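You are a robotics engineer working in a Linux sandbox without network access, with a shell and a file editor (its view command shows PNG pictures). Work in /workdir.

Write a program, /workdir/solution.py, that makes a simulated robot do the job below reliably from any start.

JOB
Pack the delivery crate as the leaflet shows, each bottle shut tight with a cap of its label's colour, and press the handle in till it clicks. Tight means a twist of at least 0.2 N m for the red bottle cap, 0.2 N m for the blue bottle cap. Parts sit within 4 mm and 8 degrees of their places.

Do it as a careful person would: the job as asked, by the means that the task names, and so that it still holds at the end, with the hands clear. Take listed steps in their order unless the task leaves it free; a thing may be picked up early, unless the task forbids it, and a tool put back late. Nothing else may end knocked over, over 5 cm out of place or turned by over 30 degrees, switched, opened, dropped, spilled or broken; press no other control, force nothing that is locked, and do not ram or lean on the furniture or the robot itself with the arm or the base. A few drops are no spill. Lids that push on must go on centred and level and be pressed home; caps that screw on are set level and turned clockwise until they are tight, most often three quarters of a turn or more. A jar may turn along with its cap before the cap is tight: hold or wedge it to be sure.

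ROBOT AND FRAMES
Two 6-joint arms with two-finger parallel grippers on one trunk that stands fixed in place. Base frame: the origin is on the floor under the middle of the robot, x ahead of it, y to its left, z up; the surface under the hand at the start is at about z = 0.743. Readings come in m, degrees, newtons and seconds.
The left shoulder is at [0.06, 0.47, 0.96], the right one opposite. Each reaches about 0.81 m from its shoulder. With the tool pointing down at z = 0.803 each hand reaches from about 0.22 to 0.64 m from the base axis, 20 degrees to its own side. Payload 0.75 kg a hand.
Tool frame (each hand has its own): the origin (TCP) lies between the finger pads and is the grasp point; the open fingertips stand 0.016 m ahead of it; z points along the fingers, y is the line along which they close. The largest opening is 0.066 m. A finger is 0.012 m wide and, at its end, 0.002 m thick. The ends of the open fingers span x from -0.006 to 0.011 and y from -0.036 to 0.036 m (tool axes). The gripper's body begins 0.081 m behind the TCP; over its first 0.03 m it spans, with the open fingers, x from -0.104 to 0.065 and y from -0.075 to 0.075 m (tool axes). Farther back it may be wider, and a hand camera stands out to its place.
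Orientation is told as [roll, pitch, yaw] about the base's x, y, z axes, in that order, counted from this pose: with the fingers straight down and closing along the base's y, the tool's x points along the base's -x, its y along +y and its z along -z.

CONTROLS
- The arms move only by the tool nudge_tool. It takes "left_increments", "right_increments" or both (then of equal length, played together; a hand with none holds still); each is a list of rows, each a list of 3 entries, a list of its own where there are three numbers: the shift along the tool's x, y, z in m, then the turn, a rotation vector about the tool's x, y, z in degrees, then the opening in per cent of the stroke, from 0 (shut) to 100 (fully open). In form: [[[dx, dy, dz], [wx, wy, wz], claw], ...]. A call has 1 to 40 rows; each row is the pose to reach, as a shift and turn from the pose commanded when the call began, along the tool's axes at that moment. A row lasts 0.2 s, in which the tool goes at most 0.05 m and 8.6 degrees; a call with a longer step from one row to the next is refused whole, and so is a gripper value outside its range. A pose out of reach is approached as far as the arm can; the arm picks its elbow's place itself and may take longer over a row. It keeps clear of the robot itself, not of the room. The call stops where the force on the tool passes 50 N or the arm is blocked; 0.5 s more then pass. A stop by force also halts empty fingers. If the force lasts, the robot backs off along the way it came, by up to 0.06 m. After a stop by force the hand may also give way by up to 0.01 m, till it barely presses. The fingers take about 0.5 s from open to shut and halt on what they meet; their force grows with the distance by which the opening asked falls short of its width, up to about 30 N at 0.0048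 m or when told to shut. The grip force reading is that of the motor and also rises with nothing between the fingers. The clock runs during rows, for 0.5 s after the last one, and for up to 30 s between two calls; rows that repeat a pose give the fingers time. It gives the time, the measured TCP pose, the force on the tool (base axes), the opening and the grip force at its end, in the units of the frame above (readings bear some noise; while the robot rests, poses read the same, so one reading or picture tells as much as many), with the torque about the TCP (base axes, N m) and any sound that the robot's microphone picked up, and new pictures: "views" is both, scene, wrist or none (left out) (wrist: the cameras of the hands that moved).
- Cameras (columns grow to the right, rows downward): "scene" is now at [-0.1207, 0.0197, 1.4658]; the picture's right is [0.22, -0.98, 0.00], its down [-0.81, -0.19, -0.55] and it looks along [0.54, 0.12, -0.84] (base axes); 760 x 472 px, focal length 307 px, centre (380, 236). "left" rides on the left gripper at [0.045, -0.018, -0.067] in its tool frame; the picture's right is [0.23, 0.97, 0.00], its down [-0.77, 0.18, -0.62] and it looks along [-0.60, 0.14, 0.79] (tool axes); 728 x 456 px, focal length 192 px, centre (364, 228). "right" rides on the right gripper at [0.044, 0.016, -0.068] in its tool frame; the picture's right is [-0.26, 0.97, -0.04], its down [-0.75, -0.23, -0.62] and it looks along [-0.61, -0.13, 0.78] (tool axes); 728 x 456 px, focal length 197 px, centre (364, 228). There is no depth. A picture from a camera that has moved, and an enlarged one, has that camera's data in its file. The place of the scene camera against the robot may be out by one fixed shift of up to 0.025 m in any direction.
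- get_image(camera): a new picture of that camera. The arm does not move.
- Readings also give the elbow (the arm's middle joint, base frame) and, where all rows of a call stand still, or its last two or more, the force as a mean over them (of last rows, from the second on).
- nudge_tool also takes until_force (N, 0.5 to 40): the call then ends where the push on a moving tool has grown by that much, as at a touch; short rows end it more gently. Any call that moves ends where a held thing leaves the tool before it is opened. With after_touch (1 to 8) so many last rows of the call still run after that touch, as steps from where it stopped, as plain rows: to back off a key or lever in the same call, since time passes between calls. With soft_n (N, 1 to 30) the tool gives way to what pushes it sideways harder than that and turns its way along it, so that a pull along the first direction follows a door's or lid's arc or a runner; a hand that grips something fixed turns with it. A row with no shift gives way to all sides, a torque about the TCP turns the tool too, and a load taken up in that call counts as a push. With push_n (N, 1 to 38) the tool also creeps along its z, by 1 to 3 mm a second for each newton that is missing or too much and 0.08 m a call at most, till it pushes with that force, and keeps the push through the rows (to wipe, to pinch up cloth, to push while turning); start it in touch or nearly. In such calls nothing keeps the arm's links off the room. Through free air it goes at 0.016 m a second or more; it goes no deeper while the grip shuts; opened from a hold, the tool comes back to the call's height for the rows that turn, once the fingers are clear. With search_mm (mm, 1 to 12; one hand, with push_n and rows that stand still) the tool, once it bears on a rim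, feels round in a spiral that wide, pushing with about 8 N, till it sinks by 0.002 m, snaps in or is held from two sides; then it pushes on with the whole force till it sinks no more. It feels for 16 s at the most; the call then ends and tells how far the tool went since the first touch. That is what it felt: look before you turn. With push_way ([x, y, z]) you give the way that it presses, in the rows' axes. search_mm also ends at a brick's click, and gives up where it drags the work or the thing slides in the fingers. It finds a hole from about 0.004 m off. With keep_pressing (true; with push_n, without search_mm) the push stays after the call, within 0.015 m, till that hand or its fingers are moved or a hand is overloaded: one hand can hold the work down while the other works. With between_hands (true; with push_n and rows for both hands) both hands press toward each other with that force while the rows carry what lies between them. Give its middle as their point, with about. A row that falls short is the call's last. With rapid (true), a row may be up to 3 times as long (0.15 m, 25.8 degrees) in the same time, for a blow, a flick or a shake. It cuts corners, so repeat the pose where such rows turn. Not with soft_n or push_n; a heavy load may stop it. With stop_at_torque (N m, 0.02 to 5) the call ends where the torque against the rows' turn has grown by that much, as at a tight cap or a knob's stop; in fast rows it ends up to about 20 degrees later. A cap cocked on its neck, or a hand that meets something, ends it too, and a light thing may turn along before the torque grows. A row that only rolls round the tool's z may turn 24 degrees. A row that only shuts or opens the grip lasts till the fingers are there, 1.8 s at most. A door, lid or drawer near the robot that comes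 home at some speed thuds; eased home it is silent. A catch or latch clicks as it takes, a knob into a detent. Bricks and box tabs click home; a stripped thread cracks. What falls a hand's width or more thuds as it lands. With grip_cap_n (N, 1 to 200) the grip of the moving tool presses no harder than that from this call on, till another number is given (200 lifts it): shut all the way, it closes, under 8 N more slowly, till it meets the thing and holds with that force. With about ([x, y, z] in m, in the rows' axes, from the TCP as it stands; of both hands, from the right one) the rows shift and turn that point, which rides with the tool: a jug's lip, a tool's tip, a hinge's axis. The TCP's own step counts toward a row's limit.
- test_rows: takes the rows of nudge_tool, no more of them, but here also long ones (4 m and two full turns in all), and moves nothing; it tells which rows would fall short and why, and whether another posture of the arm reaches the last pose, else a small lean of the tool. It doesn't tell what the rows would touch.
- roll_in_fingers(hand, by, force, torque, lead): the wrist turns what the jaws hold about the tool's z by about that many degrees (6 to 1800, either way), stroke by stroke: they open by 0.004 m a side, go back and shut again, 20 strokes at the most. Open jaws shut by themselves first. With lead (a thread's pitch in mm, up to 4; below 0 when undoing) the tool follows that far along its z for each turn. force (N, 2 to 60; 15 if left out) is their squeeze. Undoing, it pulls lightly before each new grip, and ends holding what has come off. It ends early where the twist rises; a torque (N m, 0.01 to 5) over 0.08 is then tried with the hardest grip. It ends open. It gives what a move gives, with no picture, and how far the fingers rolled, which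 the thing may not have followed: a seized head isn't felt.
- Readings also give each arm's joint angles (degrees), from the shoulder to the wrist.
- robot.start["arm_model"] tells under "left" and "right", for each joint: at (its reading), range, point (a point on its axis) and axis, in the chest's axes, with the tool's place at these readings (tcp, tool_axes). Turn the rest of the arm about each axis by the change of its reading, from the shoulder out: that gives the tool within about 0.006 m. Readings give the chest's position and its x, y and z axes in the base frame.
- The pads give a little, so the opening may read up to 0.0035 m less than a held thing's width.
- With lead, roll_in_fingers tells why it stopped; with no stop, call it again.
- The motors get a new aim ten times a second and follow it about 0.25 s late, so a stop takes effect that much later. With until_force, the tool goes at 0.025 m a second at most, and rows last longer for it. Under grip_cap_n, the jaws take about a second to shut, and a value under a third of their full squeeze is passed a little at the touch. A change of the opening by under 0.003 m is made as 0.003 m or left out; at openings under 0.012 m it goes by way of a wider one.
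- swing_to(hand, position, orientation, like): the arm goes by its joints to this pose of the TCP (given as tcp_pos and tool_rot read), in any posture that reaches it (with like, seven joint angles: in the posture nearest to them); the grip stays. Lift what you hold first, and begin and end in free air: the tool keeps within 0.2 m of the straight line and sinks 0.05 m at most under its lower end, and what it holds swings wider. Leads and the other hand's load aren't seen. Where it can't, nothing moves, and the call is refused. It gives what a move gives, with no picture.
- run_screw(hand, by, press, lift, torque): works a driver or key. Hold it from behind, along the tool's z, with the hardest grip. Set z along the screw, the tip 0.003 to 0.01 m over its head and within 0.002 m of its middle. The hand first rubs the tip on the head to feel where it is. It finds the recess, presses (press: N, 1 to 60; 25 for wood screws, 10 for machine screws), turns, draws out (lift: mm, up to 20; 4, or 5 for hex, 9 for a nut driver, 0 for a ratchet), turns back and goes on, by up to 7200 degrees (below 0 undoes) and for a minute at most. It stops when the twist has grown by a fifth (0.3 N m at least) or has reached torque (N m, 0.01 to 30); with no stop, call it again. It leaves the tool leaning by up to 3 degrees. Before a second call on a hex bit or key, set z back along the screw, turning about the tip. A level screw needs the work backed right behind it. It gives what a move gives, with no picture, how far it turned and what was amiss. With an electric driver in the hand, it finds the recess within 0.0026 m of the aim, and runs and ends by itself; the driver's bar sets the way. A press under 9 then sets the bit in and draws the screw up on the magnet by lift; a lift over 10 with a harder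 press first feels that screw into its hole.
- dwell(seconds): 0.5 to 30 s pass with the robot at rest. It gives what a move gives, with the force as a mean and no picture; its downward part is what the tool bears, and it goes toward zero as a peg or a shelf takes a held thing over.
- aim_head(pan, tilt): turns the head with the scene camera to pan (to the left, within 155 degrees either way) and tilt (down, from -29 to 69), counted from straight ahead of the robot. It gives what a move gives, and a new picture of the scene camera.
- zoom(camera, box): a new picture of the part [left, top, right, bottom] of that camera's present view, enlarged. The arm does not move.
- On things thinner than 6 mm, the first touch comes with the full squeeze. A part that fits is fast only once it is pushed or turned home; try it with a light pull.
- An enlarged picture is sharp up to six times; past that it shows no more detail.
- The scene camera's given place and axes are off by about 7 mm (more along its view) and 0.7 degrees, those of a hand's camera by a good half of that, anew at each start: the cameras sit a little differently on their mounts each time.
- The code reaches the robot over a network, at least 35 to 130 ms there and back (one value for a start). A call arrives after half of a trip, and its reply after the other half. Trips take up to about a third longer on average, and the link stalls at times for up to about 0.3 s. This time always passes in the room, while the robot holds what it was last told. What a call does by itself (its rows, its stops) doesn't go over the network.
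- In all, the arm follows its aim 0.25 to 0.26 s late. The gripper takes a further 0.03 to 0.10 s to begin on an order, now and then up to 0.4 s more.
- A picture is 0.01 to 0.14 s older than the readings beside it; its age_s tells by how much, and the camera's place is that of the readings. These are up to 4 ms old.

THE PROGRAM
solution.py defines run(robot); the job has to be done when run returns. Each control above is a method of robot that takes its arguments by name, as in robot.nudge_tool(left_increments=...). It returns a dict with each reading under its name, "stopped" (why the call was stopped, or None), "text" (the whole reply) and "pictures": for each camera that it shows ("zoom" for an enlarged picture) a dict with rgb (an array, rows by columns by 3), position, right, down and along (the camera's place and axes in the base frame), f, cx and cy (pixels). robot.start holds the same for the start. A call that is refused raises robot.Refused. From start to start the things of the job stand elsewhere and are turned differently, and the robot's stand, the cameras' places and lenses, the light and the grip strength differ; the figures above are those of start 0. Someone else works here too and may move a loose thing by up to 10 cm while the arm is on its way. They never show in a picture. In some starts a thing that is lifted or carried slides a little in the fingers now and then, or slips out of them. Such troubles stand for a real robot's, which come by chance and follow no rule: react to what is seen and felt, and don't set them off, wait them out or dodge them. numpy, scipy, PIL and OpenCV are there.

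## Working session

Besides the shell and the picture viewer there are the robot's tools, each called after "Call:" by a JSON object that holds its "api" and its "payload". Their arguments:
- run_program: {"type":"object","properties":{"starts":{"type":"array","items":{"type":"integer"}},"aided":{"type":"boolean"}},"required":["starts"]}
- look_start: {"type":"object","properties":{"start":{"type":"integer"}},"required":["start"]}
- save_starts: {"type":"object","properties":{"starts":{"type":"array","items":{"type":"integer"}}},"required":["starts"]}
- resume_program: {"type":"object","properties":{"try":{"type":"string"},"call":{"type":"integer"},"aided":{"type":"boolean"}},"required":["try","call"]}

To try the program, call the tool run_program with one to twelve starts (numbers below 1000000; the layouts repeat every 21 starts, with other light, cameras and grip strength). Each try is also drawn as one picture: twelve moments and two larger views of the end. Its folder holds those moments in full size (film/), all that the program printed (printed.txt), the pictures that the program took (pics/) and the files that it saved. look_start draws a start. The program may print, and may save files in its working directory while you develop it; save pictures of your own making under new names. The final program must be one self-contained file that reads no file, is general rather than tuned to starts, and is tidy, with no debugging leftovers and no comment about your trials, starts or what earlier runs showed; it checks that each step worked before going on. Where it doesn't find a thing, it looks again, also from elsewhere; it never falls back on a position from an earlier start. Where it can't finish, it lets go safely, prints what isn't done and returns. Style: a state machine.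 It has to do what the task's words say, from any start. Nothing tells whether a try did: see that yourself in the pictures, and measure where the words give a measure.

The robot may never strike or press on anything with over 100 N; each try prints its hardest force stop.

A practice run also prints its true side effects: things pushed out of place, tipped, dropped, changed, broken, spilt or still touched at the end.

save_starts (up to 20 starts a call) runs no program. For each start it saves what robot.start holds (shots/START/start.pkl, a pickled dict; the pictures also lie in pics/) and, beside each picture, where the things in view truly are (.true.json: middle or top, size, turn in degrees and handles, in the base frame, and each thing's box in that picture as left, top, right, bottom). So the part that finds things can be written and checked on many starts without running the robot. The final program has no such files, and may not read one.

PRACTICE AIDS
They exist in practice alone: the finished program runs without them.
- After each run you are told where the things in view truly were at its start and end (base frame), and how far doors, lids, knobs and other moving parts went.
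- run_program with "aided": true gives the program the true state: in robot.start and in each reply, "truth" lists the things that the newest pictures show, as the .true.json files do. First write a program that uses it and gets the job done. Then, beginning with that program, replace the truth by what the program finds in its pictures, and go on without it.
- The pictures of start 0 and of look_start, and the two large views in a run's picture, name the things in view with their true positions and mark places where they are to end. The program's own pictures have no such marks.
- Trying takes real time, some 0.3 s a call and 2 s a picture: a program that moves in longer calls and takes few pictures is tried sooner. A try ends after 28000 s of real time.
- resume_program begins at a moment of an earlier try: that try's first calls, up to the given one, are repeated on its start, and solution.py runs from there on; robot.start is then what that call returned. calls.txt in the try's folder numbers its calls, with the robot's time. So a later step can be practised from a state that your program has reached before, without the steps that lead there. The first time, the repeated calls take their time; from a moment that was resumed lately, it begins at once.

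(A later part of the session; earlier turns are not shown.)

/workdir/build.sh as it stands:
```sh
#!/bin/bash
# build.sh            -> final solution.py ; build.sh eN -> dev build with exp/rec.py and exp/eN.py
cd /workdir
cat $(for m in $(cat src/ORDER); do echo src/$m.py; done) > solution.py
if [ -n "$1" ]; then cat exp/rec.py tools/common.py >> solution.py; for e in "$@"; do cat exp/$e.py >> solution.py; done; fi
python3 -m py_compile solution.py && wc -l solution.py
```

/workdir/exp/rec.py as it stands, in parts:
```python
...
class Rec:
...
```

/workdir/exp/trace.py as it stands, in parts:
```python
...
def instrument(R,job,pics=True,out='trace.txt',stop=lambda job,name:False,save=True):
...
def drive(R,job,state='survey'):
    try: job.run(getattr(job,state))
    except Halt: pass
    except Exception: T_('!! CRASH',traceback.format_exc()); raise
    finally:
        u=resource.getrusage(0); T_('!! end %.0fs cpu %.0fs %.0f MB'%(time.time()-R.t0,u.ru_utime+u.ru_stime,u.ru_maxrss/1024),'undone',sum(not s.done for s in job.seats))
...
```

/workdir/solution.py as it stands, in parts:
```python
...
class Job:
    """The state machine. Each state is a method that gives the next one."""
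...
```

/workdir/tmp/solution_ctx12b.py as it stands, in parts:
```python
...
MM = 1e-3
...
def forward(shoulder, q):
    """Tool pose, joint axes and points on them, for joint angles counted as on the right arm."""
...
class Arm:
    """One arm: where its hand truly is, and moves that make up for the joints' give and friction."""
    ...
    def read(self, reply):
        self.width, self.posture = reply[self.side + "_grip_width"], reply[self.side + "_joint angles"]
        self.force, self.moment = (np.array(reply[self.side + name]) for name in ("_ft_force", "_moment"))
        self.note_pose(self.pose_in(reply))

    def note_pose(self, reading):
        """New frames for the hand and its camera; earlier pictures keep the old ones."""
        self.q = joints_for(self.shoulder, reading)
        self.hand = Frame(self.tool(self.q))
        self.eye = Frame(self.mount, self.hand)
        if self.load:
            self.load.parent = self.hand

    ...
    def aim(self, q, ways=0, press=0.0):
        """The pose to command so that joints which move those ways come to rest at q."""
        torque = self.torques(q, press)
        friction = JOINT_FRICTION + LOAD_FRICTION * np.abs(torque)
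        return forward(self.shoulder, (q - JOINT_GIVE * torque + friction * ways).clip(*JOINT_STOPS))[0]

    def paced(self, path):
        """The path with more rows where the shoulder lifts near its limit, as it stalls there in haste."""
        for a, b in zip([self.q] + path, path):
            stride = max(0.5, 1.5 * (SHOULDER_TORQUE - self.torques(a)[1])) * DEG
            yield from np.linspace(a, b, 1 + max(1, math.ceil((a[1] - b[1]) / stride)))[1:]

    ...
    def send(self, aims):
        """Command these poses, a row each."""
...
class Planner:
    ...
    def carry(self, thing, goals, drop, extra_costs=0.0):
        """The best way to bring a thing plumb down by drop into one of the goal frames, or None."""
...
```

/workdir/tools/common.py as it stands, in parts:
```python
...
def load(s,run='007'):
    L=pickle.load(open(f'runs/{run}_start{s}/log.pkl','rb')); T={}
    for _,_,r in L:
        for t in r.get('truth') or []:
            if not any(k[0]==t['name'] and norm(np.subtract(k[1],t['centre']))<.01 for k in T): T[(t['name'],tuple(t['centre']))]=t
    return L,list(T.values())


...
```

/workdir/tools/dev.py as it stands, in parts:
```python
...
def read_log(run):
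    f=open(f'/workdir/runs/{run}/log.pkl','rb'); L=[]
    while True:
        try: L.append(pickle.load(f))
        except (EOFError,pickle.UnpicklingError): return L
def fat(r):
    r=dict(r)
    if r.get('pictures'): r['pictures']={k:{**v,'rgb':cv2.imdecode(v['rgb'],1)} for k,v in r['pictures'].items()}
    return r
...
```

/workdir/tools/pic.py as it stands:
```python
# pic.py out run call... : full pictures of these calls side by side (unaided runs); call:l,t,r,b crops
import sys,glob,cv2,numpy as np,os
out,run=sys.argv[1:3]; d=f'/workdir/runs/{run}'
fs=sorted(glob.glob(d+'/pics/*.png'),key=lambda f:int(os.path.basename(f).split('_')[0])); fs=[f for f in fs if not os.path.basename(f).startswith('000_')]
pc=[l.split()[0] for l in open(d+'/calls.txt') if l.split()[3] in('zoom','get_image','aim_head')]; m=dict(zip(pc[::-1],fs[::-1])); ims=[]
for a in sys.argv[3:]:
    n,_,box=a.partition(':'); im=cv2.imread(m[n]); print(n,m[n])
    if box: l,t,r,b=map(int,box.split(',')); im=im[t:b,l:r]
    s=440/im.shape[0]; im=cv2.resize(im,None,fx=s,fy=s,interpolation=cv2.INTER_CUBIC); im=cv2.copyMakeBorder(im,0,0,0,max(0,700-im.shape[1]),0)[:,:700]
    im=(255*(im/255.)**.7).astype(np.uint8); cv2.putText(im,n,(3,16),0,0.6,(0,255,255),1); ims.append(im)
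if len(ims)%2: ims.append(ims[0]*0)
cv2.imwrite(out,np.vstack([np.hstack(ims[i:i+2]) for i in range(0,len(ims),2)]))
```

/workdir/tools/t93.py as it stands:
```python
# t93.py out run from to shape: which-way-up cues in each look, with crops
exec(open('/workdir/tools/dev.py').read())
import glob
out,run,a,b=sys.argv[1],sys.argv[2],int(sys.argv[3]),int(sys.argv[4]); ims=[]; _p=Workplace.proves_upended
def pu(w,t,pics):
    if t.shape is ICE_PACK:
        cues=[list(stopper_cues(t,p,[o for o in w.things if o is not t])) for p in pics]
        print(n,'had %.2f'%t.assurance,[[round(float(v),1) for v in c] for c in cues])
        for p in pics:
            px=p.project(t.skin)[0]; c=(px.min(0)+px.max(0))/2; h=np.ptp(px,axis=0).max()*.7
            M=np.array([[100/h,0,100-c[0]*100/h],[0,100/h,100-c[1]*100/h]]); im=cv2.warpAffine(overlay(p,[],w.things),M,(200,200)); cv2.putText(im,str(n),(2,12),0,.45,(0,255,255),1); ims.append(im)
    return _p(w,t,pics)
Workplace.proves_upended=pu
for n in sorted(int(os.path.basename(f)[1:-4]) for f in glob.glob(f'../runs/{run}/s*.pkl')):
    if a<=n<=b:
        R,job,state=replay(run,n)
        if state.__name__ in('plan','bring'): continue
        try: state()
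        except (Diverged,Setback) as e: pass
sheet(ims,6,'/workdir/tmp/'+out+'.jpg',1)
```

```bash
cd /workdir && cat src/planner.py
```

```text
# ---------------------------------------------------------------- planning

@dataclass
class Pinch:
    """Where the pads may take a shape (mm): the point between them, the way they close, the width there, and what speaks against it.

    They may come askew by some degrees; then the thing turns as they close."""
    point: tuple
    way: np.ndarray
    width: float
    cost: float = 0.0
    bite: float = 7.0
    skew: float = 0.0


def around(point, diameter, cost=0.0):
    return [Pinch(point, rot(Z * angle * DEG) @ X, diameter, cost) for angle in range(0, 180, 15)]


BY_THE_EDGES = [Pinch((x, 0, 24), Z, 48, 4 - bite / 4, bite) for x in (-42, -9, 9, 42) for bite in (-0.5, 1.5, 5)]
BY_THE_BELLY = [Pinch((0, 0, z), way, 53.7, 2.5, 4) for z in (48, 68) for way in (X, Y)]
PINCHES = {LONG_DIVIDER: [Pinch((x, 0, z), Y, 6, abs(x) / 80 + (z > 35)) for x in (0, -38, 38) for z in (35, 42)] + BY_THE_EDGES,
           SHORT_DIVIDER: [Pinch((x, 0, z), Y, 6, abs(x) / 80 + (z > 35)) for x in (-24, 24, -36, 36) for z in (35, 42)] + BY_THE_EDGES,
           ICE_PACK: [Pinch((x, 0, z), Y, 25.6, abs(skew) / 10 + abs(x) / 12, skew=skew)
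                      for x, z in ((0, 73), (-12, 76), (12, 76)) for skew in (0, -12, 12, -24, 24, -35, 35)]
           + [Pinch((0, 0, 73), X, 53.6, 0.5 + abs(skew) / 10, skew=skew) for skew in (0, -12, 12)]
           + [Pinch((0, 0, z), way, width, 3, 4) for z in (16, 45) for way, width in ((X, 53.6), (Y, 25.6))],
           HANDLE: [Pinch((0, 0, 161.3), rot(X * lean * DEG) @ Y, 19.7, 0, 14) for lean in range(-30, 31, 15)]
           + [Pinch((x, 0, 161.3), Z, 19.7, 2, 6) for x in (0, -35, 35)] + [Pinch((x, 0, 115), X, 8.5, 2.5, 5) for x in (-91.8, 91.8)],
           CRATE: [Pinch((0, y, 54), Y, 11.4) for y in (-64.2, 64.2)] + [Pinch((x, 0, 49), Y, 29, 1, 5) for x in (-97, 97)]
           + [Pinch((x, y, 54), X, 11.1) for x in (-81.3, 81.3) for y in (-35, 35)],
           **{shape: around((0, 0, 126), 30) + BY_THE_BELLY for shape in BOTTLE.values()},
           **{shape: around((0, 0, 11), 35.4) + around((0, 0, 5), 35.4, 2) for shape in CAP.values()}}
REACH, STANDOFF, CAP_OPENING = 0.598, 0.05, 0.05
COMMON_GROUND, MEETING_POINT = (0.35, 0.0), np.array([0.30, 0.0, 1.02])


@dataclass(eq=False)
class Grip:
    """A hand's pose in a thing's frame: T as it takes the thing, and held from then on."""
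    arm: Arm
    T: np.ndarray
    held: np.ndarray
    width: float
    cost: float
    opening: float = STROKE


@dataclass
class Carry:
    """A thing, its grip and the frame that it is brought to; there the other hand may take it over."""
    thing: Body
    grip: Grip
    goal: Frame
    cost: float
    onward: object = None


def pinch_point(thing):
    return np.multiply(PINCHES[thing.shape][0].point, MM)


def strain(arm, poses, *rises):
    """What it costs an arm to hold these poses, and so much above them; without bound where it cannot."""
    worst = 0
    for rise in rises:
        q = arm.joints(pose(Z * rise) @ poses)
        room = np.minimum(q - JOINT_LOW, JOINT_HIGH - q)
        cost = np.exp(-np.abs(room) / (12 * DEG)).sum(-1) + 0.2 * q[..., 3] ** 2 + 0.03 * q[..., 5] ** 2
        worst = np.maximum(worst, np.where(room.min(-1) > 0, cost, np.inf))
    return worst + 1.5 * (1 + poses[..., 2, 2])


def backed_off(T, distance):
    return T @ pose(-Z * distance)


def crowding(gap):
    return math.inf if gap < 0.5 * MM else 1.5 * math.exp(-gap / (4 * MM))


def fits_around(thing, grip):
    """Whether the open hand has room for the thing."""
    hand = grip.arm.gripper(Frame(grip.T, thing), STROKE)
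    return grip.width < STROKE - 6 * MM and min(thing.gap(part) for part in hand) > 1 * MM


def can_meet(givers, takers):
    """For each pair of grips, whether one hand may take over from the other: the wrists apart, and the fingers apart or crosswise."""
    A, B = (np.array([grip.held for grip in grips]).reshape(-1, 4, 4) for grips in (givers, takers))
    wrists, tips = (np.linalg.norm((A @ (0, 0, z, 1))[:, None] - B @ (0, 0, z, 1), axis=-1) for z in (-0.1, 0.01))
    two_arms = np.not_equal.outer(*([grip.arm.side == "left" for grip in grips] for grips in (givers, takers)))
    return two_arms & (wrists > 0.14) & ((tips > 0.024) | (wrists > 0.2) & (np.abs(A[..., 1] @ B[..., 1].T) < 0.2))


def cheapest(bounds, checked):
    """Check the entries of a table of least costs in their order, for a while; gives the best carry that the checks yield."""
    best, patience = None, 400
    for index in zip(*np.unravel_index(np.argsort(bounds, axis=None), bounds.shape)):
        if bounds[index] >= (best.cost if best else math.inf) or patience < 0:
            break
        carry = checked(bounds[index], *index)
        if carry:
            patience -= 8 if best else 1
            best = carry if carry.cost < (best.cost if best else math.inf) else best
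    return best


class Planner:
    """Chooses arms, grips and ways through the air."""

    def __init__(self, place):
        self.place, self.failed = place, []

    def grips_for(self, thing):
        grips, angles = [], range(0, 360, 5 if thing.shape in CAP.values() else 10)
        for pinch, sign, angle in itertools.product(PINCHES[thing.shape], (-1, 1), angles):
            way = sign * pinch.way
            along = rot(way * angle * DEG) @ (X if abs(way[2]) > 0.1 else Z)
            hand = pose(rotation=np.c_[np.cross(way, along), way, along]) @ pose(pinch.bite * MM * Z - TIP)
            T, held = (upright(*np.multiply(pinch.point, MM * thing.scale), skew) @ hand for skew in (pinch.skew * DEG, 0))
            lever = norm((thing.point(np.multiply(pinch.point, MM)) - thing.middle)[:2])
            cost = pinch.cost + (230 * lever * thing.shape.mass) ** 2
            grips += [Grip(arm, T, held, pinch.width * MM * thing.scale, cost) for arm in self.place.rig.arms]
        for grip, carry in itertools.product(grips, self.failed):
            grip.cost += 1.5 * (carry.thing.shape is thing.shape and carry.grip.arm is grip.arm and norm(carry.grip.T - grip.T) < 0.4)
        return grips

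    def reaching(self, grips, frames, *rises, taking=False):
        """The strain of each grip on a thing in each frame; without bound where the hand would be in the table."""
        costs, places = np.empty((len(grips), len(frames))), np.array([frame.pose for frame in frames]).reshape(-1, 4, 4)
        corners = np.vstack([part.point(part.shape.corners) for part in self.place.rig.left.gripper(Frame(np.eye(4)), 0.03)])
        for arm in self.place.rig.arms:
            rows = [k for k, grip in enumerate(grips) if grip.arm is arm]
            poses = places @ np.array([grips[k].T if taking else grips[k].held for k in rows]).reshape(-1, 1, 4, 4)
            lowest = (poses[..., 2, :3] @ corners[ConvexHull(corners).vertices].T).min(-1) + poses[..., 2, 3]
            costs[rows] = np.where(lowest > self.place.table.T[2, 3], strain(arm, poses, *rises), np.inf)
        return costs

    def within_reach(self, thing, frames, *rises):
        """The grips that reach a thing in some of the frames, and their costs in each."""
        grips = self.grips_for(thing)
        costs = self.reaching(grips, frames, *rises, taking=thing in frames) + [[grip.cost] for grip in grips]
        rows = np.flatnonzero(np.isfinite(costs).any(1))
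        return [grips[k] for k in rows], costs[rows]

    def hand_gap(self, arm, T, opening, obstacles):
        """The gap around an open hand that comes up to T to take or leave a thing."""
        gap = math.inf
        for distance in (0, 0.02, STANDOFF):
            if gap > 0:
                gap = min(gap, self.place.clearance(arm.gripper(Frame(backed_off(T, distance)), opening), obstacles))
        return gap

    def taking(self, thing, grip, obstacles):
        """The cost of the crowding around a grip; sets the opening to come with."""
        T, best = thing.pose @ grip.T, math.inf
        if fits_around(thing, grip):
            for opening in np.minimum(STROKE, grip.width + np.array([0.024, 0.014, 0.008, 0.036])):
                play = min([(opening - grip.width) / 2] + [thing.gap(part) for part in grip.arm.gripper(Frame(T), opening)[:2]])
                if crowding(play) + 0.1 < best:
                    cost = crowding(play) + crowding(self.hand_gap(grip.arm, T, opening, obstacles))
                    best, grip.opening = min((best, grip.opening), (cost, opening))
        return best

    def leaving(self, thing, grip, frame):
        obstacles = [other for other in self.place.obstacles() if not other.rides_on(thing)]
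        return crowding(self.hand_gap(grip.arm, frame.pose @ grip.held, grip.width + 0.008, obstacles))

    def free_grips(self, thing, obstacles):
        """Some grips that reach a thing among these obstacles, the easiest first."""
        grips, costs = self.within_reach(thing, [thing], 0, 0.03)
        return (grips[k] for k in np.argsort(costs[:, 0])[:400] if self.taking(thing, grips[k], obstacles) < 1.5)

    def carry(self, thing, goals, drop, extra_costs=0.0):
        """The best way to bring a thing plumb down by drop into one of the goal frames, or None."""
        grips, costs = self.within_reach(thing, [thing], 0, 0.03)
        taking = functools.cache(lambda g: self.taking(thing, grips[g], self.place.obstacles(thing)))

        def checked(cost, g, k):
            return taking(g) < math.inf and Carry(thing, grips[g], goals[k], cost + taking(g) + self.leaving(thing, grips[g], goals[k]))

        return cheapest(costs + self.reaching(grips, goals, 0, drop) + extra_costs, checked)

    def meeting_spots(self, thing):
        """Frames for a thing in the air between the arms, over the table; and their tolls."""
        point = MEETING_POINT + X * max(0, 0.09 - self.place.inside_edge(MEETING_POINT))
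        spots = [Body(thing.shape, pose(point, R) @ pose(-thing.shape.middle * thing.scale), scale=thing.scale)
                 for R in Rotation.random(600, random_state=0).as_matrix()]
        return spots, np.array([crowding(self.place.clearance([spot], self.place.obstacles(thing), 0.03) - 0.012) for spot in spots])

    def relay(self, thing, goals, drop, handovers, holder=None):
        """The best way to one of the goals with a change of grip on the table, or with one or two from hand to hand; or None."""
        def changes(givers, takers):
            there, onward = (0.4 * self.reaching(grips, spots, 0) if handovers else self.reaching(grips, spots, 0, 0.03)
                             for grips in (givers, takers))
            least = np.array([(row + tolls + onward).min(1, initial=math.inf) for row in there]).reshape(len(givers), len(takers))
            return there, onward, np.where(can_meet(givers, takers), least, np.inf) if handovers else least

        def checked(_, g, h):
            goal, s = goals[puts[h].argmin()], (there[g] + onward[h] + tolls).argmin()
            cost = takes[g, 0] + there[g, s] + tolls[s] + onward[h, s] + puts[h].min() + 1
            cost += (0 if holder else taking(g)) + (0 if handovers == 2 else leaving(seconds[h], goal))
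            if cost == math.inf:
                return None
            change = leaving(firsts[g], spots[s]) + leaving(seconds[h], spots[s])
            tolls[s] += min(change, 3) / 10
            if not handovers:
                return Carry(thing, firsts[g], spots[s], cost + change)
            seconds[h].opening = min(STROKE, seconds[h].width + 0.024)
            giver = firsts[g].arm.gripper(Frame(firsts[g].held, spots[s]), firsts[g].width + 0.02)
            change += 3 * crowding(self.hand_gap(seconds[h].arm, spots[s].pose @ seconds[h].T, seconds[h].opening, giver) - 6 * MM)
            return fits_around(thing, seconds[h]) and Carry(thing, firsts[g], spots[s], cost + change, Carry(thing, seconds[h], goal, 0))

        spots, tolls = self.meeting_spots(thing) if handovers else self.place.free_spots(thing, pinch_point(thing), COMMON_GROUND)
        firsts, takes = ([holder], np.zeros((1, 1))) if holder else self.within_reach(thing, [thing], 0, 0.03)
        seconds, puts = self.within_reach(thing, goals, 0, drop)
        if handovers == 2:
            lasts, seconds = seconds, [grip for grip in self.grips_for(thing)[::3] if fits_around(thing, grip)]
            puts = (changes(seconds, lasts)[2] + puts.min(1) + [[grip.cost] for grip in seconds]).min(1, initial=math.inf, keepdims=True)
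        taking = functools.cache(lambda g: self.taking(thing, firsts[g], self.place.obstacles(thing)))
        leaving = functools.cache(lambda grip, frame: self.leaving(thing, grip, frame))
        there, onward, least = changes(firsts, seconds)
        carry = cheapest(least + takes + puts.min(1), checked)
        if carry and handovers == 2:
            carry.onward = self.relay(thing, goals, drop, 1, carry.onward.grip)
            return carry.onward and carry
        return carry

    def shift_crate(self, thing):
        """The best way to move the crate a little farther from a thing, or None."""
        crate, spots = self.place.crate, self.place.crate_shifts()
        gains = np.array([spot.gap(thing, 0.3) for spot in spots]) - crate.gap(thing, 0.3)
        return self.carry(crate, spots, 0, np.where(gains > 5 * MM, -80 * gains, np.inf))

    def set_aside(self, thing, avoided):
        """The best way to bring a thing onto a free spot away from some bodies, or None."""
        spots, tolls = self.place.free_spots(thing, pinch_point(thing), np.add(COMMON_GROUND, (0, 0.5 * thing.middle[1])))
        apart = np.array([min(norm((spot.pose[:3, 3] - body.middle)[:2]) - body.radius for body in avoided) for spot in spots])
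        return self.carry(thing, spots, 0.02, tolls + 8 * np.exp(-apart / 0.06))

    def make_room(self, thing, movable):
        """A carry that takes away one of the fewest movable things that keep the hands from a thing, or None."""
        options, obstacles = [], self.place.obstacles(thing)
        for grip in self.free_grips(thing, [body for body in obstacles if not any(map(body.rides_on, movable))]):
            hands = [Frame(backed_off(thing.pose @ grip.T, distance)) for distance in (0, 0.02, STANDOFF)]
            room = [part for hand in hands for part in grip.arm.gripper(hand, grip.width + 0.014)]
            near = [body for body in obstacles if min(body.gap(part) for part in room) < 5 * MM]
            options.append(([other for other in movable if any(body.rides_on(other) for body in near)], room))
        for blockers, room in sorted(options, key=lambda option: len(option[0]))[:8]:
            for other in blockers:
                if carry := self.shift_crate(thing) if other.shape is CRATE else self.set_aside(other, room):
                    return carry
        return None

    def fetch(self, thing):
        """The best way to bring a thing onto a spot near both arms, or None."""
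        spots, tolls = self.place.free_spots(thing, thing.shape.middle, COMMON_GROUND)
        far = [max(norm(apply(spot.pose, thing.shape.middle) - arm.shoulder) for arm in self.place.rig.arms) for spot in spots]
        return self.carry(thing, spots, 0.02, tolls + 50 * np.maximum(0, np.subtract(far, 0.56)))

    def put_back(self, arm, origin):
        """A way to put a held thing down on a free spot, else in the frame that it came from."""
        thing, held = arm.load, inverse(arm.load.T)
        grip = Grip(arm, held, held, arm.width + 3 * MM, 0)
        spots, tolls = self.place.free_spots(thing, pinch_point(thing), np.add(COMMON_GROUND, (0, 0.4 * arm.shoulder[1])))
        spots.append(origin)
        carry = cheapest(self.reaching([grip], spots, 0, 0.02)[0] + np.r_[tolls, 2 * LYING_TOLL],
                         lambda cost, k: Carry(thing, grip, spots[k], cost + self.leaving(thing, grip, spots[k])))
        if not carry:
            raise Setback(f"there is no place to put the {thing.shape.name} down")
        return carry

    def stroke(self, cap):
        """An arm, its hand's first pose from a cap's middle and the degrees of a clockwise stroke: as long and as upright as can be."""
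        best, point = (math.inf, None), cap.point(pinch_point(cap))
        for tilt, sign, arm in itertools.product((0, 10, 15, 20, 25, 30, 35, 40, 45), (1, -1), self.place.rig.arms):
            if tilt / 15 + 0.7 >= best[0]:
                break
            turns = np.array([pose(rotation=tool_axes(-heading * DEG, sign * tilt * DEG)) @ pose(-PAD) for heading in range(0, 360, 10)])
            poses, obstacles = pose(point) @ turns, self.place.obstacles(cap, cap.parent)
            costs, rolls = strain(arm, poses, 0, 0.025), arm.joints(poses)[:, 5]
            for k in np.flatnonzero(np.isfinite(costs)):
                costs[k] += crowding(self.place.clearance(arm.gripper(Frame(poses[k]), CAP_OPENING), obstacles) - 3 * MM)
            for first, count in itertools.product(range(36), range(4, 19)):
                rows = (first + np.arange(count + 1)) % 36
                cost = tilt / 15 + 12 / count + costs[rows].max()
                if cost < best[0] and np.abs(np.diff(rolls[rows])).max() < 1:
                    best = cost, arm, turns[first], 10 * count
        if best[1] is None:
            raise Setback(f"no hand can turn the {cap.shape.name}")
        return best[1:]

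    def push(self, thing, point, opening):
        """An arm, and the pose in a thing's frame in which its fingertips, astride its x, rest on a point of it."""
        leans = itertools.product(range(-60, 61, 10), range(-20, 21, 10), (0, math.pi))
        touches = np.array([pose(point, rot(X * aside * DEG) @ tool_axes(heading, tilt * DEG)) @ pose(-TIP)
                            for tilt, aside, heading in leans])
        options = [(cost + 2 * abs(touch[1, 2]), arm, touch) for arm in self.place.rig.arms
                   for cost, touch in zip(strain(arm, thing.pose @ touches, -0.02, 0.02), touches)]
        for cost, arm, touch in sorted(options, key=lambda option: option[0]):
            if cost < math.inf and self.hand_gap(arm, thing.pose @ touch, opening, self.place.obstacles(thing)) > 4 * MM:
                return arm, touch
        raise Setback(f"no hand can press the {thing.shape.name}")

    def gap_at(self, arm, q, obstacles):
        hand = Frame(arm.tool(q))
        movers = arm.gripper(hand, max(arm.width, arm.opening)) + arm.limbs(q)[1:]
        if arm.load:
            movers.append(Body(arm.load.shape, arm.load.T, hand, arm.load.scale))
        return self.place.clearance(movers, obstacles)

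    def lift_off(self, arm):
        """Poses that lift a load. One that may be too far out for the shoulder is first drawn in low, where the table can help."""
        def is_free(T):
            return strain(arm, T, 0) < math.inf and self.gap_at(arm, arm.joints(T), obstacles) >= room

        start, obstacles = shifted(arm.hand.T, 0.01 * Z), self.place.obstacles(arm.load)
        room = min(8 * MM, self.gap_at(arm, arm.joints(start), obstacles))
        poses, inward = [start], unit((arm.shoulder - start[:3, 3]) * (1, 1, 0))
        if room > 2 * MM and arm.torques(arm.q)[1] > EASY_TORQUE:
            for way in (rot(Z * heading * DEG) @ inward for heading in range(-75, 76, 15)):
                poses += itertools.takewhile(is_free, (shifted(start, way * distance * MM) for distance in range(10, 121, 10)))
        best = min(poses, key=lambda T: max(arm.torques(arm.joints(T))[1], EASY_TORQUE) + 2 * norm(T - start))
        return [start, best] * (best is not start) + [shifted(best, 0.015 * Z)]

    def landing(self, arm):
        """The hand's pose, plumb under the present one, in which it or its load first meets something."""
        T, obstacles = arm.hand.T, self.place.obstacles(arm.load)
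        while self.gap_at(arm, arm.joints(T), obstacles) > 0:
            T = shifted(T, -2 * MM * Z)
        return T

    def route(self, arm, end):
        """Joint angles that lead the arm through free air to those of end, with as much room around it as there is."""
        for room, sidestep in ((12, False), (7, False), (12, True), (7, True), (3, False), (3, True)):
            if path := self.route_with(arm, end, room * MM, sidestep):
                return path
        raise Setback(f"the {arm.side} arm has no free way")

    def route_with(self, arm, end, room, sidestep):
        """A route no higher than needed that keeps this room except near its ends, and keeps bottles upright; or None."""
        def rising(q, level, retreat):
            """Corners from q up to a level: plumb as far as the arm reaches, then toward the shoulder."""
            T = arm.tool(q)
            wrist = apply(T, -HAND * Z) - arm.linkage.base
            radius, rise = norm(wrist[:2]), max(0, level - T[2, 3])
            plumb = np.clip(math.sqrt(max(0, REACH ** 2 - radius ** 2)) - wrist[2], 0, rise)
            needed = max(0, radius - math.sqrt(REACH ** 2 - (wrist[2] + rise) ** 2))
            moves = (plumb, 0), (rise, needed), (rise, max(needed, min(retreat, radius - 0.25)))
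            return [arm.joints(shifted(T, Z * up - unit(wrist * (1, 1, 0)) * back)) for up, back in moves]

        obstacles, legs = self.place.obstacles(arm.load) + self.place.rig.other(arm).parts(), {}
        ends = [(arm.tool(q)[:3, 3], self.gap_at(arm, q, obstacles)) for q in (arm.q, end)]
        may_spill = arm.load and arm.load.shape in BOTTLE.values() and lean_of(arm.load.pose) < 12 * DEG

        def is_free(q):
            wanted = min(gap - 4.5 * MM + room / 4 + 0.08 * norm((arm.tool(q)[:3, 3] - point) * (1, 1, 0.1)) for point, gap in ends)
            tipped = may_spill and lean_of(arm.tool(q) @ arm.load.T) > 15 * DEG
            return not tipped and self.gap_at(arm, q, obstacles) >= min(wanted, room)

        def leg(a, b):
            key = tuple(np.r_[a, b].round(4))
            if key not in legs:
                legs[key] = None
                for move in (arm.swing, arm.sweep):
                    steps = move(a, b, 0.012)
                    if steps and all(is_free(q) for k in (2, 0, 1, 3) for q in steps[k::4]):
                        legs[key] = steps[::-3][::-1] + [b]
                        break
            return legs[key]

        def through(first, corners, last):
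            corners = [first, *np.clip(corners, JOINT_LOW - 2 * DEG, JOINT_HIGH + 2 * DEG), last]
            pairs = [(a, b) for a, b in zip(corners, corners[1:]) if np.abs(a - b).max() > 1e-4]
            return all(leg(a, b) for a, b in pairs) and ([q for a, b in pairs for q in leg(a, b)] or [last])

        def in_the_open(q):
            """Joint angles level with q and near it, from which the arm can rise."""
            for distance, heading in itertools.product((0, 0.03, 0.06, 0.1), range(0, 360, 45)):
                aside = arm.joints(shifted(arm.tool(q), rot(Z * heading * DEG) @ X * distance))
                *corners, top = rising(aside, arm.tool(q)[2, 3] + 0.14, 0)
                if through(q, [aside] + corners, top):
                    return aside
            return q

        lowest = min(point[2] for point, _ in ends)
        first, last = (in_the_open(q) if sidestep else q for q in (arm.q, end))
        for retreat, level in itertools.product((0, 0.08, 0.2), np.arange(lowest, max(1.15, lowest + 0.1), 0.02)):
            corners = rising(first, level, retreat) + rising(last, level, retreat)[::-1]
            if path := through(arm.q, [first] * sidestep + corners + [last] * sidestep, end):
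                return path
        return None
```

```bash
cd /workdir && cat > exp/e25.py <<'E'
def run(robot):
    R=Rec(robot)
    if robot.start['time']<1:
        job=Job(R); instrument(R,job,pics=False,stop=lambda j,name:all(s.done for s in j.steps[1]) or R.n>260); return drive(R,job)
    def show(tag,r):
        p=R.get_image(camera='scene'); R.get_image(camera='left')
        print(tag,(np.array(r['left_tcp_pos'])*1000).round(1),r['left_tool_rot'],'w',r['left_grip_width'],'g',r['left_grasp_force'],'F',r['left_ft_force'],r.get('stopped'),
              [((np.array(c)*1000).round().tolist(),y,t) for n,near in (('red bottle cap',(.4,.2,.87)),('black',(.4,.2,.81)),('crate',None)) for c,y,t in tr(R,n,near)])
    print(robot.start['left_joint angles']); show('start',robot.start)
    claw=100*(robot.start['left_grip_width']+.012)/.066
    show('open',R.nudge_tool(left_increments=[[[0,0,0],[0,0,0],claw]]*2))
    for k in range(4): show('back',R.nudge_tool(left_increments=[[[0,0,-.008],[0,0,0],claw]]))
    show('wide',R.nudge_tool(left_increments=[[[0,0,0],[0,0,0],100]]*2))
E
./build.sh trace e25
```

```text
2659 solution.py
```

Call:
{"api": "run_program", "payload": {"starts": [8400,7366], "aided": true}}

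```text
start 8400: the program ran to its end; ended at 234 s after 186 calls; force stops 0; side effects: none; picture: runs/066_start8400/film.png
truly, at the start (base frame, m): long divider middle [0.394, 0.233, 0.775], turned -102.0 degrees; short divider middle [0.354, 0.241, 0.775], turned 78.0 degrees; ice pack middle [0.482, 0.371, 0.792], turned -169.0 degrees; short divider middle [0.314, 0.249, 0.775], turned -102.0 degrees; ice pack middle [0.618, 0.081, 0.792], turned -132.0 degrees; black coffee bottle middle [0.655, 0.202, 0.814], turned -157.0 degrees; black coffee bottle middle [0.603, 0.273, 0.814], turned -136.0 degrees; milk coffee bottle middle [0.663, -0.086, 0.814], turned 57.0 degrees; milk coffee bottle middle [0.534, -0.224, 0.814], turned 103.0 degrees; red bottle cap middle [0.541, 0.193, 0.752], turned -50.0 degrees; red bottle cap middle [0.357, 0.447, 0.752], turned -148.0 degrees; blue bottle cap middle [0.37, -0.092, 0.752], turned -2.0 degrees; blue bottle cap middle [0.345, -0.036, 0.752], turned -106.0 degrees; carrying handle middle [0.393, -0.231, 0.754], turned -95.0 degrees; delivery crate middle [0.481, 0.056, 0.777], turned -91.0 degrees; slotted stand middle [0.354, 0.241, 0.754], turned -102.0 degrees
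truly, at the end (base frame, m): long divider middle [0.481, 0.056, 0.779], turned -91.0 degrees; short divider middle [0.481, 0.038, 0.779], turned 179.0 degrees; ice pack middle [0.482, 0.371, 0.792], turned -169.0 degrees; short divider middle [0.482, 0.073, 0.779], turned -1.0 degrees; ice pack middle [0.618, 0.081, 0.792], turned -132.0 degrees; black coffee bottle middle [0.655, 0.202, 0.814], turned -157.0 degrees; black coffee bottle middle [0.603, 0.273, 0.814], turned -136.0 degrees; milk coffee bottle middle [0.663, -0.086, 0.814], turned 57.0 degrees; milk coffee bottle middle [0.534, -0.224, 0.814], turned 103.0 degrees; red bottle cap middle [0.541, 0.193, 0.752], turned -50.0 degrees; red bottle cap middle [0.357, 0.447, 0.752], turned -148.0 degrees; blue bottle cap middle [0.37, -0.092, 0.752], turned -2.0 degrees; blue bottle cap middle [0.345, -0.036, 0.752], turned -106.0 degrees; carrying handle middle [0.393, -0.231, 0.754], turned -95.0 degrees; delivery crate middle [0.481, 0.056, 0.777], turned -91.0 degrees; slotted stand middle [0.352, 0.242, 0.754], turned -102.0 degrees

start 7366: the program ran to its end; ended at 242 s after 188 calls; force stops 0; side effects: none; picture: runs/066_start7366/film.png
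truly, at the start (base frame, m): long divider middle [0.366, 0.328, 0.759], turned 82.0 degrees; short divider middle [0.312, 0.342, 0.765], turned 75.0 degrees; ice pack middle [0.53, 0.37, 0.781], turned -148.0 degrees; short divider middle [0.276, 0.352, 0.765], turned 75.0 degrees; ice pack middle [0.637, -0.189, 0.781], turned 33.0 degrees; black coffee bottle middle [0.431, 0.326, 0.8], turned -56.0 degrees; black coffee bottle middle [0.29, 0.076, 0.8], turned -90.0 degrees; milk coffee bottle middle [0.513, 0.489, 0.8], turned 2.0 degrees; milk coffee bottle middle [0.562, 0.187, 0.8], turned -110.0 degrees; red bottle cap middle [0.299, 0.212, 0.744], turned -68.0 degrees; red bottle cap middle [0.25, 0.159, 0.744], turned -160.0 degrees; blue bottle cap middle [0.283, 0.486, 0.744], turned 68.0 degrees; blue bottle cap middle [0.513, -0.242, 0.744], turned -13.0 degrees; carrying handle middle [0.401, -0.139, 0.745], turned -90.0 degrees; delivery crate middle [0.44, 0.157, 0.767], turned -80.0 degrees; slotted stand middle [0.312, 0.342, 0.745], turned -105.0 degrees
truly, at the end (base frame, m):
```

```bash
cd /workdir && export OMP_NUM_THREADS=1 && sed -n '/^1[3-9][0-9] /p' runs/066_start8400/trace.txt | head -40; sed -n 140,166p runs/066_start8400/calls.txt | awk '{printf "%s:%s:%s  ", $1,$2,substr($4,1,5)}'; echo; ls runs/065_start8400/film; ls runs/066_start8400/*.pkl | tr '\n' ' '; python3 tools/pic.py tmp/s5.jpg 065_start8400 158 163 157 162
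```

```text
134 fit 0.91 ok off [-0.7 0.2 2.1 -0.2 -0.1 0.2]
134 RELEASE
141 fit 0.92 ok SD[-0.1 0.3 -1.8 0 0 0.2] off [-0.1 0.3 0.3 0 0 0.2]
141 PLAN
145 APPROACH left SD cost 1.1 open 42 tilt 10 10 (-17, 0, 10)
151 fit 0.97 ok SD[0.5 1.6 -0.4 0 0 -0.3] 
151 GRASP
153 shut 5.0
158 fit 0.95 ok 
158 BRING
159 move off [-0.7 -0.9 71.9 -0.3 0.1 0.3] F [0 0 2] w 5.0
159 ENTER
163 fit 0.91 ok SD[0.9 0 0.5 0 0.1 0] off [0.5 -0.2 72.6 -0.2 0.3 0.2]
164 move off [1.5 1.0 68.3 0.1 -2.1 -0.2] F [-4 4 0] w 5.0
165 move off [2.1 -0.3 60.0 -0.3 -2.6 -0.1] F [-1 1 1] w 5.0
166 move off [-0.6 -0.7 46.6 0 -0.1 0.1] F [5 -4 -2] w 5.0
170 fit 0.91 ok off [-0.4 -0.5 46.9 0.1 0.1 0.1]
170 SINK
171 move off [0.9 -0.6 31.2 0.1 -0.1 0.1] F [1 0 1] w 5.0
172 move off [0.6 -0.5 14.4 0 -0.1 -0.2] F [0 -1 1] w 5.0
173 move off [0.4 -0.4 0.1 0 -0.1 0] F [0 0 2] w 5.0
174 move off [-0.5 -0.1 -0.2 -0.1 0 0.1] F [-4 5 4] w 5.0
179 fit 0.86 ok off [-0.2 0 0.9 -0.1 -0.4 0.1]
179 RELEASE
186 fit 0.92 ok off [0 0.3 0.8 0 0 0]
186 !! end 294s cpu 78s 306 MB undone 11
140:188.2:zoom  141:188.3:get_i  142:189.4:zoom  143:189.5:get_i  144:189.8:get_i  145:190.1:zoom  146:193.1:swing  147:197.6:nudge  148:198.7:dwell  149:198.7:zoom  150:198.8:zoom  151:198.9:get_i  152:201.7:nudge  153:202.8:nudge  154:204.1:nudge  155:205.1:dwell  156:205.2:zoom  157:205.3:zoom  158:205.4:get_i  159:211.8:nudge  160:212.9:dwell  161:212.9:zoom  162:213.0:zoom  163:213.1:get_i  164:215.0:nudge  165:216.2:nudge  166:218.3:nudge  
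00_0s.png
01_12s.png
02_33s.png
03_57s.png
04_103s.png
05_123s.png
06_144s.png
07_174s.png
08_208s.png
09_262s.png
10_308s.png
11_356s.png
runs/066_start8400/log.pkl runs/066_start8400/s0.pkl runs/066_start8400/s100.pkl runs/066_start8400/s106.pkl runs/066_start8400/s113.pkl runs/066_start8400/s114.pkl runs/066_start8400/s125.pkl runs/066_start8400/s134.pkl runs/066_start8400/s141.pkl runs/066_start8400/s145.pkl runs/066_start8400/s151.pkl runs/066_start8400/s158.pkl runs/066_start8400/s159.pkl runs/066_start8400/s170.pkl runs/066_start8400/s179.pkl runs/066_start8400/s186.pkl runs/066_start8400/s52.pkl runs/066_start8400/s56.pkl runs/066_start8400/s62.pkl runs/066_start8400/s69.pkl runs/066_start8400/s70.pkl runs/066_start8400/s81.pkl runs/066_start8400/s90.pkl runs/066_start8400/s97.pkl 158 /workdir/runs/065_start8400/pics/180_left.png
163 /workdir/runs/065_start8400/pics/186_left.png
157 /workdir/runs/065_start8400/pics/179_zoom.png
162 /workdir/runs/065_start8400/pics/185_zoom.png
```

View /workdir/tmp/s5.jpg

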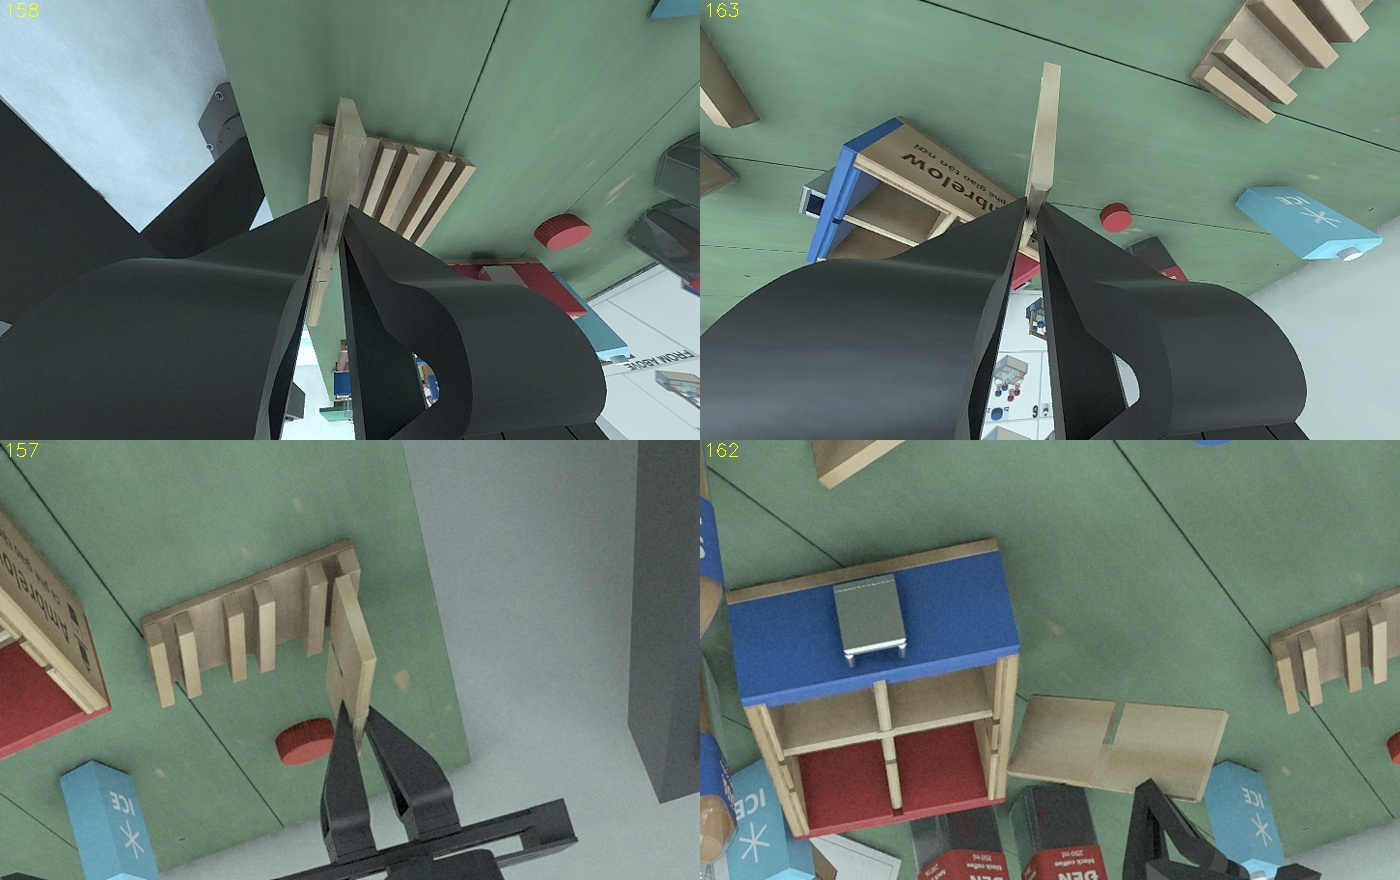

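```bash
cd /workdir && export OMP_NUM_THREADS=1 && cat runs/065_start8400/pics/185_zoom.json; echo; cat runs/065_start8400/pics/186_left.json; echo; grep -n "class Picture" -A28 src/vision.py; grep -n "def gap" -B12 -A16 src/*.py | sed -n 1,45p; head -5 tools/t93.py | tail -1; grep -n chdir tools/*.py | head -3
```

```text
{"position": [0.2824, -0.46, 1.1035], "right": [-0.7514, 0.6355, 0.1778], "down": [0.2924, 0.0791, 0.953], "along": [0.5916, 0.768, -0.2453], "f": 1053.5, "cx": 159.6, "cy": 597.5, "age_s": 0.033}
{"position": [0.3946, 0.0685, 0.937], "right": [-0.1957, 0.9799, 0.0401], "down": [0.7513, 0.1234, 0.6483], "along": [0.6302, 0.157, -0.7604], "f": 199.2, "cx": 364.0, "cy": 228.0, "age_s": 0.024}
101:class Picture:
102-    """A picture taken from the frame eye, with the robot's parts where they were at the time."""
103-
104-    def __init__(self, data, eye, gains, robot_parts):
105-        self.eye, self.robot_parts, self.f = eye, robot_parts, data["f"]
106-        self.centre = np.array([data["cx"], data["cy"]]) - 0.5
107-        self.rgb = cv2.GaussianBlur(data["rgb"].astype(np.float32) * np.float32(gains), (0, 0), 0.7)
108-        self.size = np.array(self.rgb.shape[1::-1])
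109-        self.level = float(np.percentile(self.rgb[::8, ::8, 1], 85))
110-        self.maps = {}
111-
112-    def colour_cast(self, table):
113-        """The gains that give the table its usual green."""
114-        points = np.array(list(itertools.product(np.linspace(0.25, 0.7, 30), np.linspace(-0.5, 0.5, 60), [table])))
115-        eye = self.eye.pose[:3, 3]
116-        pixels, depth = self.project(points)
117-        rgb = self.sample(pixels[self.contains(pixels) & (depth > 0) & (cast(eye, points - eye, self.robot_parts)[1] < 0)])
118-        hues = np.stack(chroma(rgb[rgb[:, 1] > 0.4 * self.level]), axis=1)
119-        peak = np.median(hues, axis=0)
120-        for share in (70, 50, 50):
121-            gaps = np.linalg.norm(hues - peak, axis=1)
122-            peak = np.median(hues[gaps <= np.percentile(gaps, share)], axis=0)
123-        red, blue = np.mean(HUES[GREEN], axis=0) - peak
124-        return np.exp([red, 0, blue])
125-
126-    def project(self, points):
127-        local = apply(inverse(self.eye.pose), points)
128-        depth = local[..., 2]
129-        return self.centre + self.f * local[..., :2] / np.maximum(depth, 1e-3)[..., None], depth
src/planner.py-296-    def push(self, thing, point, opening):
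src/planner.py-297-        """An arm, and the pose in a thing's frame in which its fingertips, astride its x, rest on a point of it."""
src/planner.py-298-        leans = itertools.product(range(-60, 61, 10), range(-20, 21, 10), (0, math.pi))
src/planner.py-299-        touches = np.array([pose(point, rot(X * aside * DEG) @ tool_axes(heading, tilt * DEG)) @ pose(-TIP)
src/planner.py-300-                            for tilt, aside, heading in leans])
src/planner.py-301-        options = [(cost + 2 * abs(touch[1, 2]), arm, touch) for arm in self.place.rig.arms
src/planner.py-302-                   for cost, touch in zip(strain(arm, thing.pose @ touches, -0.02, 0.02), touches)]
src/planner.py-303-        for cost, arm, touch in sorted(options, key=lambda option: option[0]):
src/planner.py-304-            if cost < math.inf and self.hand_gap(arm, thing.pose @ touch, opening, self.place.obstacles(thing)) > 4 * MM:
src/planner.py-305-                return arm, touch
src/planner.py-306-        raise Setback(f"no hand can press the {thing.shape.name}")
src/planner.py-307-
src/planner.py:308:    def gap_at(self, arm, q, obstacles):
src/planner.py-309-        hand = Frame(arm.tool(q))
src/planner.py-310-        movers = arm.gripper(hand, max(arm.width, arm.opening)) + arm.limbs(q)[1:]
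src/planner.py-311-        if arm.load:
src/planner.py-312-            movers.append(Body(arm.load.shape, arm.load.T, hand, arm.load.scale))
src/planner.py-313-        return self.place.clearance(movers, obstacles)
src/planner.py-314-
src/planner.py-315-    def lift_off(self, arm):
src/planner.py-316-        """Poses that lift a load. One that may be too far out for the shoulder is first drawn in low, where the table can help."""
src/planner.py-317-        def is_free(T):
src/planner.py-318-            return strain(arm, T, 0) < math.inf and self.gap_at(arm, arm.joints(T), obstacles) >= room
src/planner.py-319-
src/planner.py-320-        start, obstacles = shifted(arm.hand.T, 0.01 * Z), self.place.obstacles(arm.load)
src/planner.py-321-        room = min(8 * MM, self.gap_at(arm, arm.joints(start), obstacles))
src/planner.py-322-        poses, inward = [start], unit((arm.shoulder - start[:3, 3]) * (1, 1, 0))
src/planner.py-323-        if room > 2 * MM and arm.torques(arm.q)[1] > EASY_TORQUE:
src/planner.py-324-            for way in (rot(Z * heading * DEG) @ inward for heading in range(-75, 76, 15)):
--
src/vision.py-45-        return self.point(self.shape.skin)
src/vision.py-46-
src/vision.py-47-    def distance(self, points, far=0.03):
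src/vision.py-48-        """How far each point lies outside of the body, at least; no more than far is told."""
src/vision.py-49-        shape, local = self.shape, apply(inverse(self.pose), points) / self.scale
src/vision.py-50-        near = np.all((local > shape.low - far) & (local < shape.high + far), axis=1)
src/vision.py-51-        result = np.full(len(local), far)
src/vision.py-52-        if near.any():
src/vision.py-53-            heights = np.maximum.reduceat(shape.normals @ local[near].T - shape.offsets[:, None], shape.first_faces)
src/vision.py-54-            result[near] = np.minimum(far, self.scale * heights.min(0))
src/vision.py-55-        return result
src/vision.py-56-
src/vision.py:57:    def gap(self, other, far=0.03):
src/vision.py-58-        if norm(self.middle - other.middle) > self.radius + other.radius + far:
src/vision.py-59-            return far
def pu(w,t,pics):
tools/rp.py:3:os.chdir('/workdir/tmp')
tools/t31.py:2:os.chdir('/workdir/tmp')
tools/t32.py:2:os.chdir('/workdir/tmp')
```

```bash
cd /workdir && export OMP_NUM_THREADS=1 && cat > tools/picreplay.py <<'E'
# pseudo-replay of an UNAIDED run from its saved pictures; needs shots/<start>/start.pkl or an aided log of the same start
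exec(open('/workdir/tools/dev.py').read())
import glob
class PicReplay:
    class Refused(Exception): pass
    def __init__(s,run,start):
        d=f'/workdir/runs/{run}'; fs=sorted(glob.glob(d+'/pics/*.png'),key=lambda f:int(os.path.basename(f).split('_')[0]))
        s.calls=[None]+[l.split()[3] for l in open(d+'/calls.txt')]; pc=[k for k,c in enumerate(s.calls) if c in('zoom','get_image','aim_head')]
        s.files=dict(zip(pc[::-1],fs[::-1])); s.start=start; s.n=0; s.last=dict(start); s.last.pop('truth',None); s.t0=time.time(); s.job=None
    def pic(s,n):
        d=json.load(open(s.files[n][:-3]+'json')); d['rgb']=cv2.imread(s.files[n])[:,:,::-1].copy(); return d
    def __getattr__(s,name):
        def f(**k):
            if name in('nudge_tool','swing_to','dwell'):
                if s.calls[s.n+1]==name: s.n+=1
                return dict(stopped=None,text='')
            while s.calls[s.n+1] in('nudge_tool','swing_to','dwell'): s.n+=1
            if s.calls[s.n+1]!=name:
                print('  (picture order differs at',s.n+1,name,')')
                if name=='zoom': return dict(pictures={'zoom':s.pic(max(m for m in s.files if m<=s.n and s.calls[m]=='zoom'))})
                while s.calls[s.n+1]!=name: s.n+=1
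            s.n+=1
            return dict(pictures={'zoom' if name=='zoom' else k.get('camera','scene'):s.pic(s.n)})
        return f
def pic_replay(run,start,**k):
    R=PicReplay(run,start); job=Job(R); _f,_j=Arm.follow,Arm.set_jaws
    def follow(a,path,press=0.0):
        a.press=press; a.send([a.aim(q) for q in a.paced(path)]); a.note_pose(forward(a.shoulder,path[-1])[0])
        if not a.load: a.width=a.opening or a.width
    def set_jaws(a,w):
        _j(a,w); a.width=w or (35*job.mm if job.seat.thing else job.carry.grip.width)-1.3*MM; return a.width
    Arm.follow,Arm.set_jaws=follow,set_jaws
    instrument(R,job,pics=False,out=None,**k); return R,job
E
cat > tools/t96.py <<'E'
exec(open('/workdir/tools/picreplay.py').read())
os.makedirs('/workdir/tmp/pr8400',exist_ok=True); os.chdir('/workdir/tmp/pr8400')
R,job=pic_replay('065_start8400',fat(read_log('066_start8400')[0][2]),stop=lambda j,n:R.n>=163); drive(R,job)
E
time python3 tools/t96.py | grep -v ' move '
```

```text
0 SURVEY
52 PLAN
56 APPROACH left LD cost 1.0 open 30 tilt 10 10 (0, 0, 10)
62 fit 0.96 
62 GRASP
64 shut 4.8
69 fit 0.93 
69 BRING
70 ENTER
74 fit 0.91 off [-1.7 1.8 71.0 0.1 -0.2 -0.2]
81 fit 0.92 off [-0.3 -0.1 45.6 -0.1 -0.1 0]
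81 SINK
90 fit 0.86 off [0.3 0 -0.1 0.1 0.5 -0.2]
90 RELEASE
97 fit 0.88 off [0.3 0 -0.2 0 0 -0.1]
97 PLAN
100 APPROACH left SD cost 1.3 open 30 tilt 10 10 (17, 0, 10)
106 fit 0.97 
106 GRASP
108 shut 4.8
113 fit 0.94 SD[-1.1 -0.1 -0.3 -0.2 -0.2 0] 
113 BRING
114 ENTER
118 fit 0.93 SD[-1.9 0 -1.7 0 4.0 0] off [-4.4 1.4 70.1 0.1 4.3 0.3]
125 fit 0.90 off [-0.6 0.3 47.5 0.2 0 0]
125 SINK
134 fit 0.81 SD[-0.2 0 -1.1 0 -0.3 0] off [0.4 -0.2 0.2 -0.1 -0.4 -0.1]
134 RELEASE
141 fit 0.85 off [0.3 0 0.3 0 0 0.2]
141 PLAN
145 !! shifted RB [-0.8 -3.0 0]
145 APPROACH left SD cost 1.1 open 42 tilt 10 10 (-17, 0, 10)
151 fit 0.98 SD[0.1 1.6 -0.2 0 0 0.2] 
151 GRASP
153 shut 4.8
158 fit 0.96 
158 BRING
159 ENTER
163 fit 0.82 SD[23.0 0 -26.0 0.1 -31.7 0.2] C[8.4 11.1 -3.3] trim [-0.1 -1.2 -2.6] off [36.3 -7.3 51.1 0.2 -31.9 3.9]
170 fit 0.92 SD[-1.8 0 3.7 0 3.1 0] C[-0.2 2.2 -3.1] off [-1.0 2.2 54.9 1.0 3.9 4.6]
171 !! end 78s cpu 79s 305 MB undone 12
real	1m19.339s
user	1m19.015s
sys	0m0.232s
```

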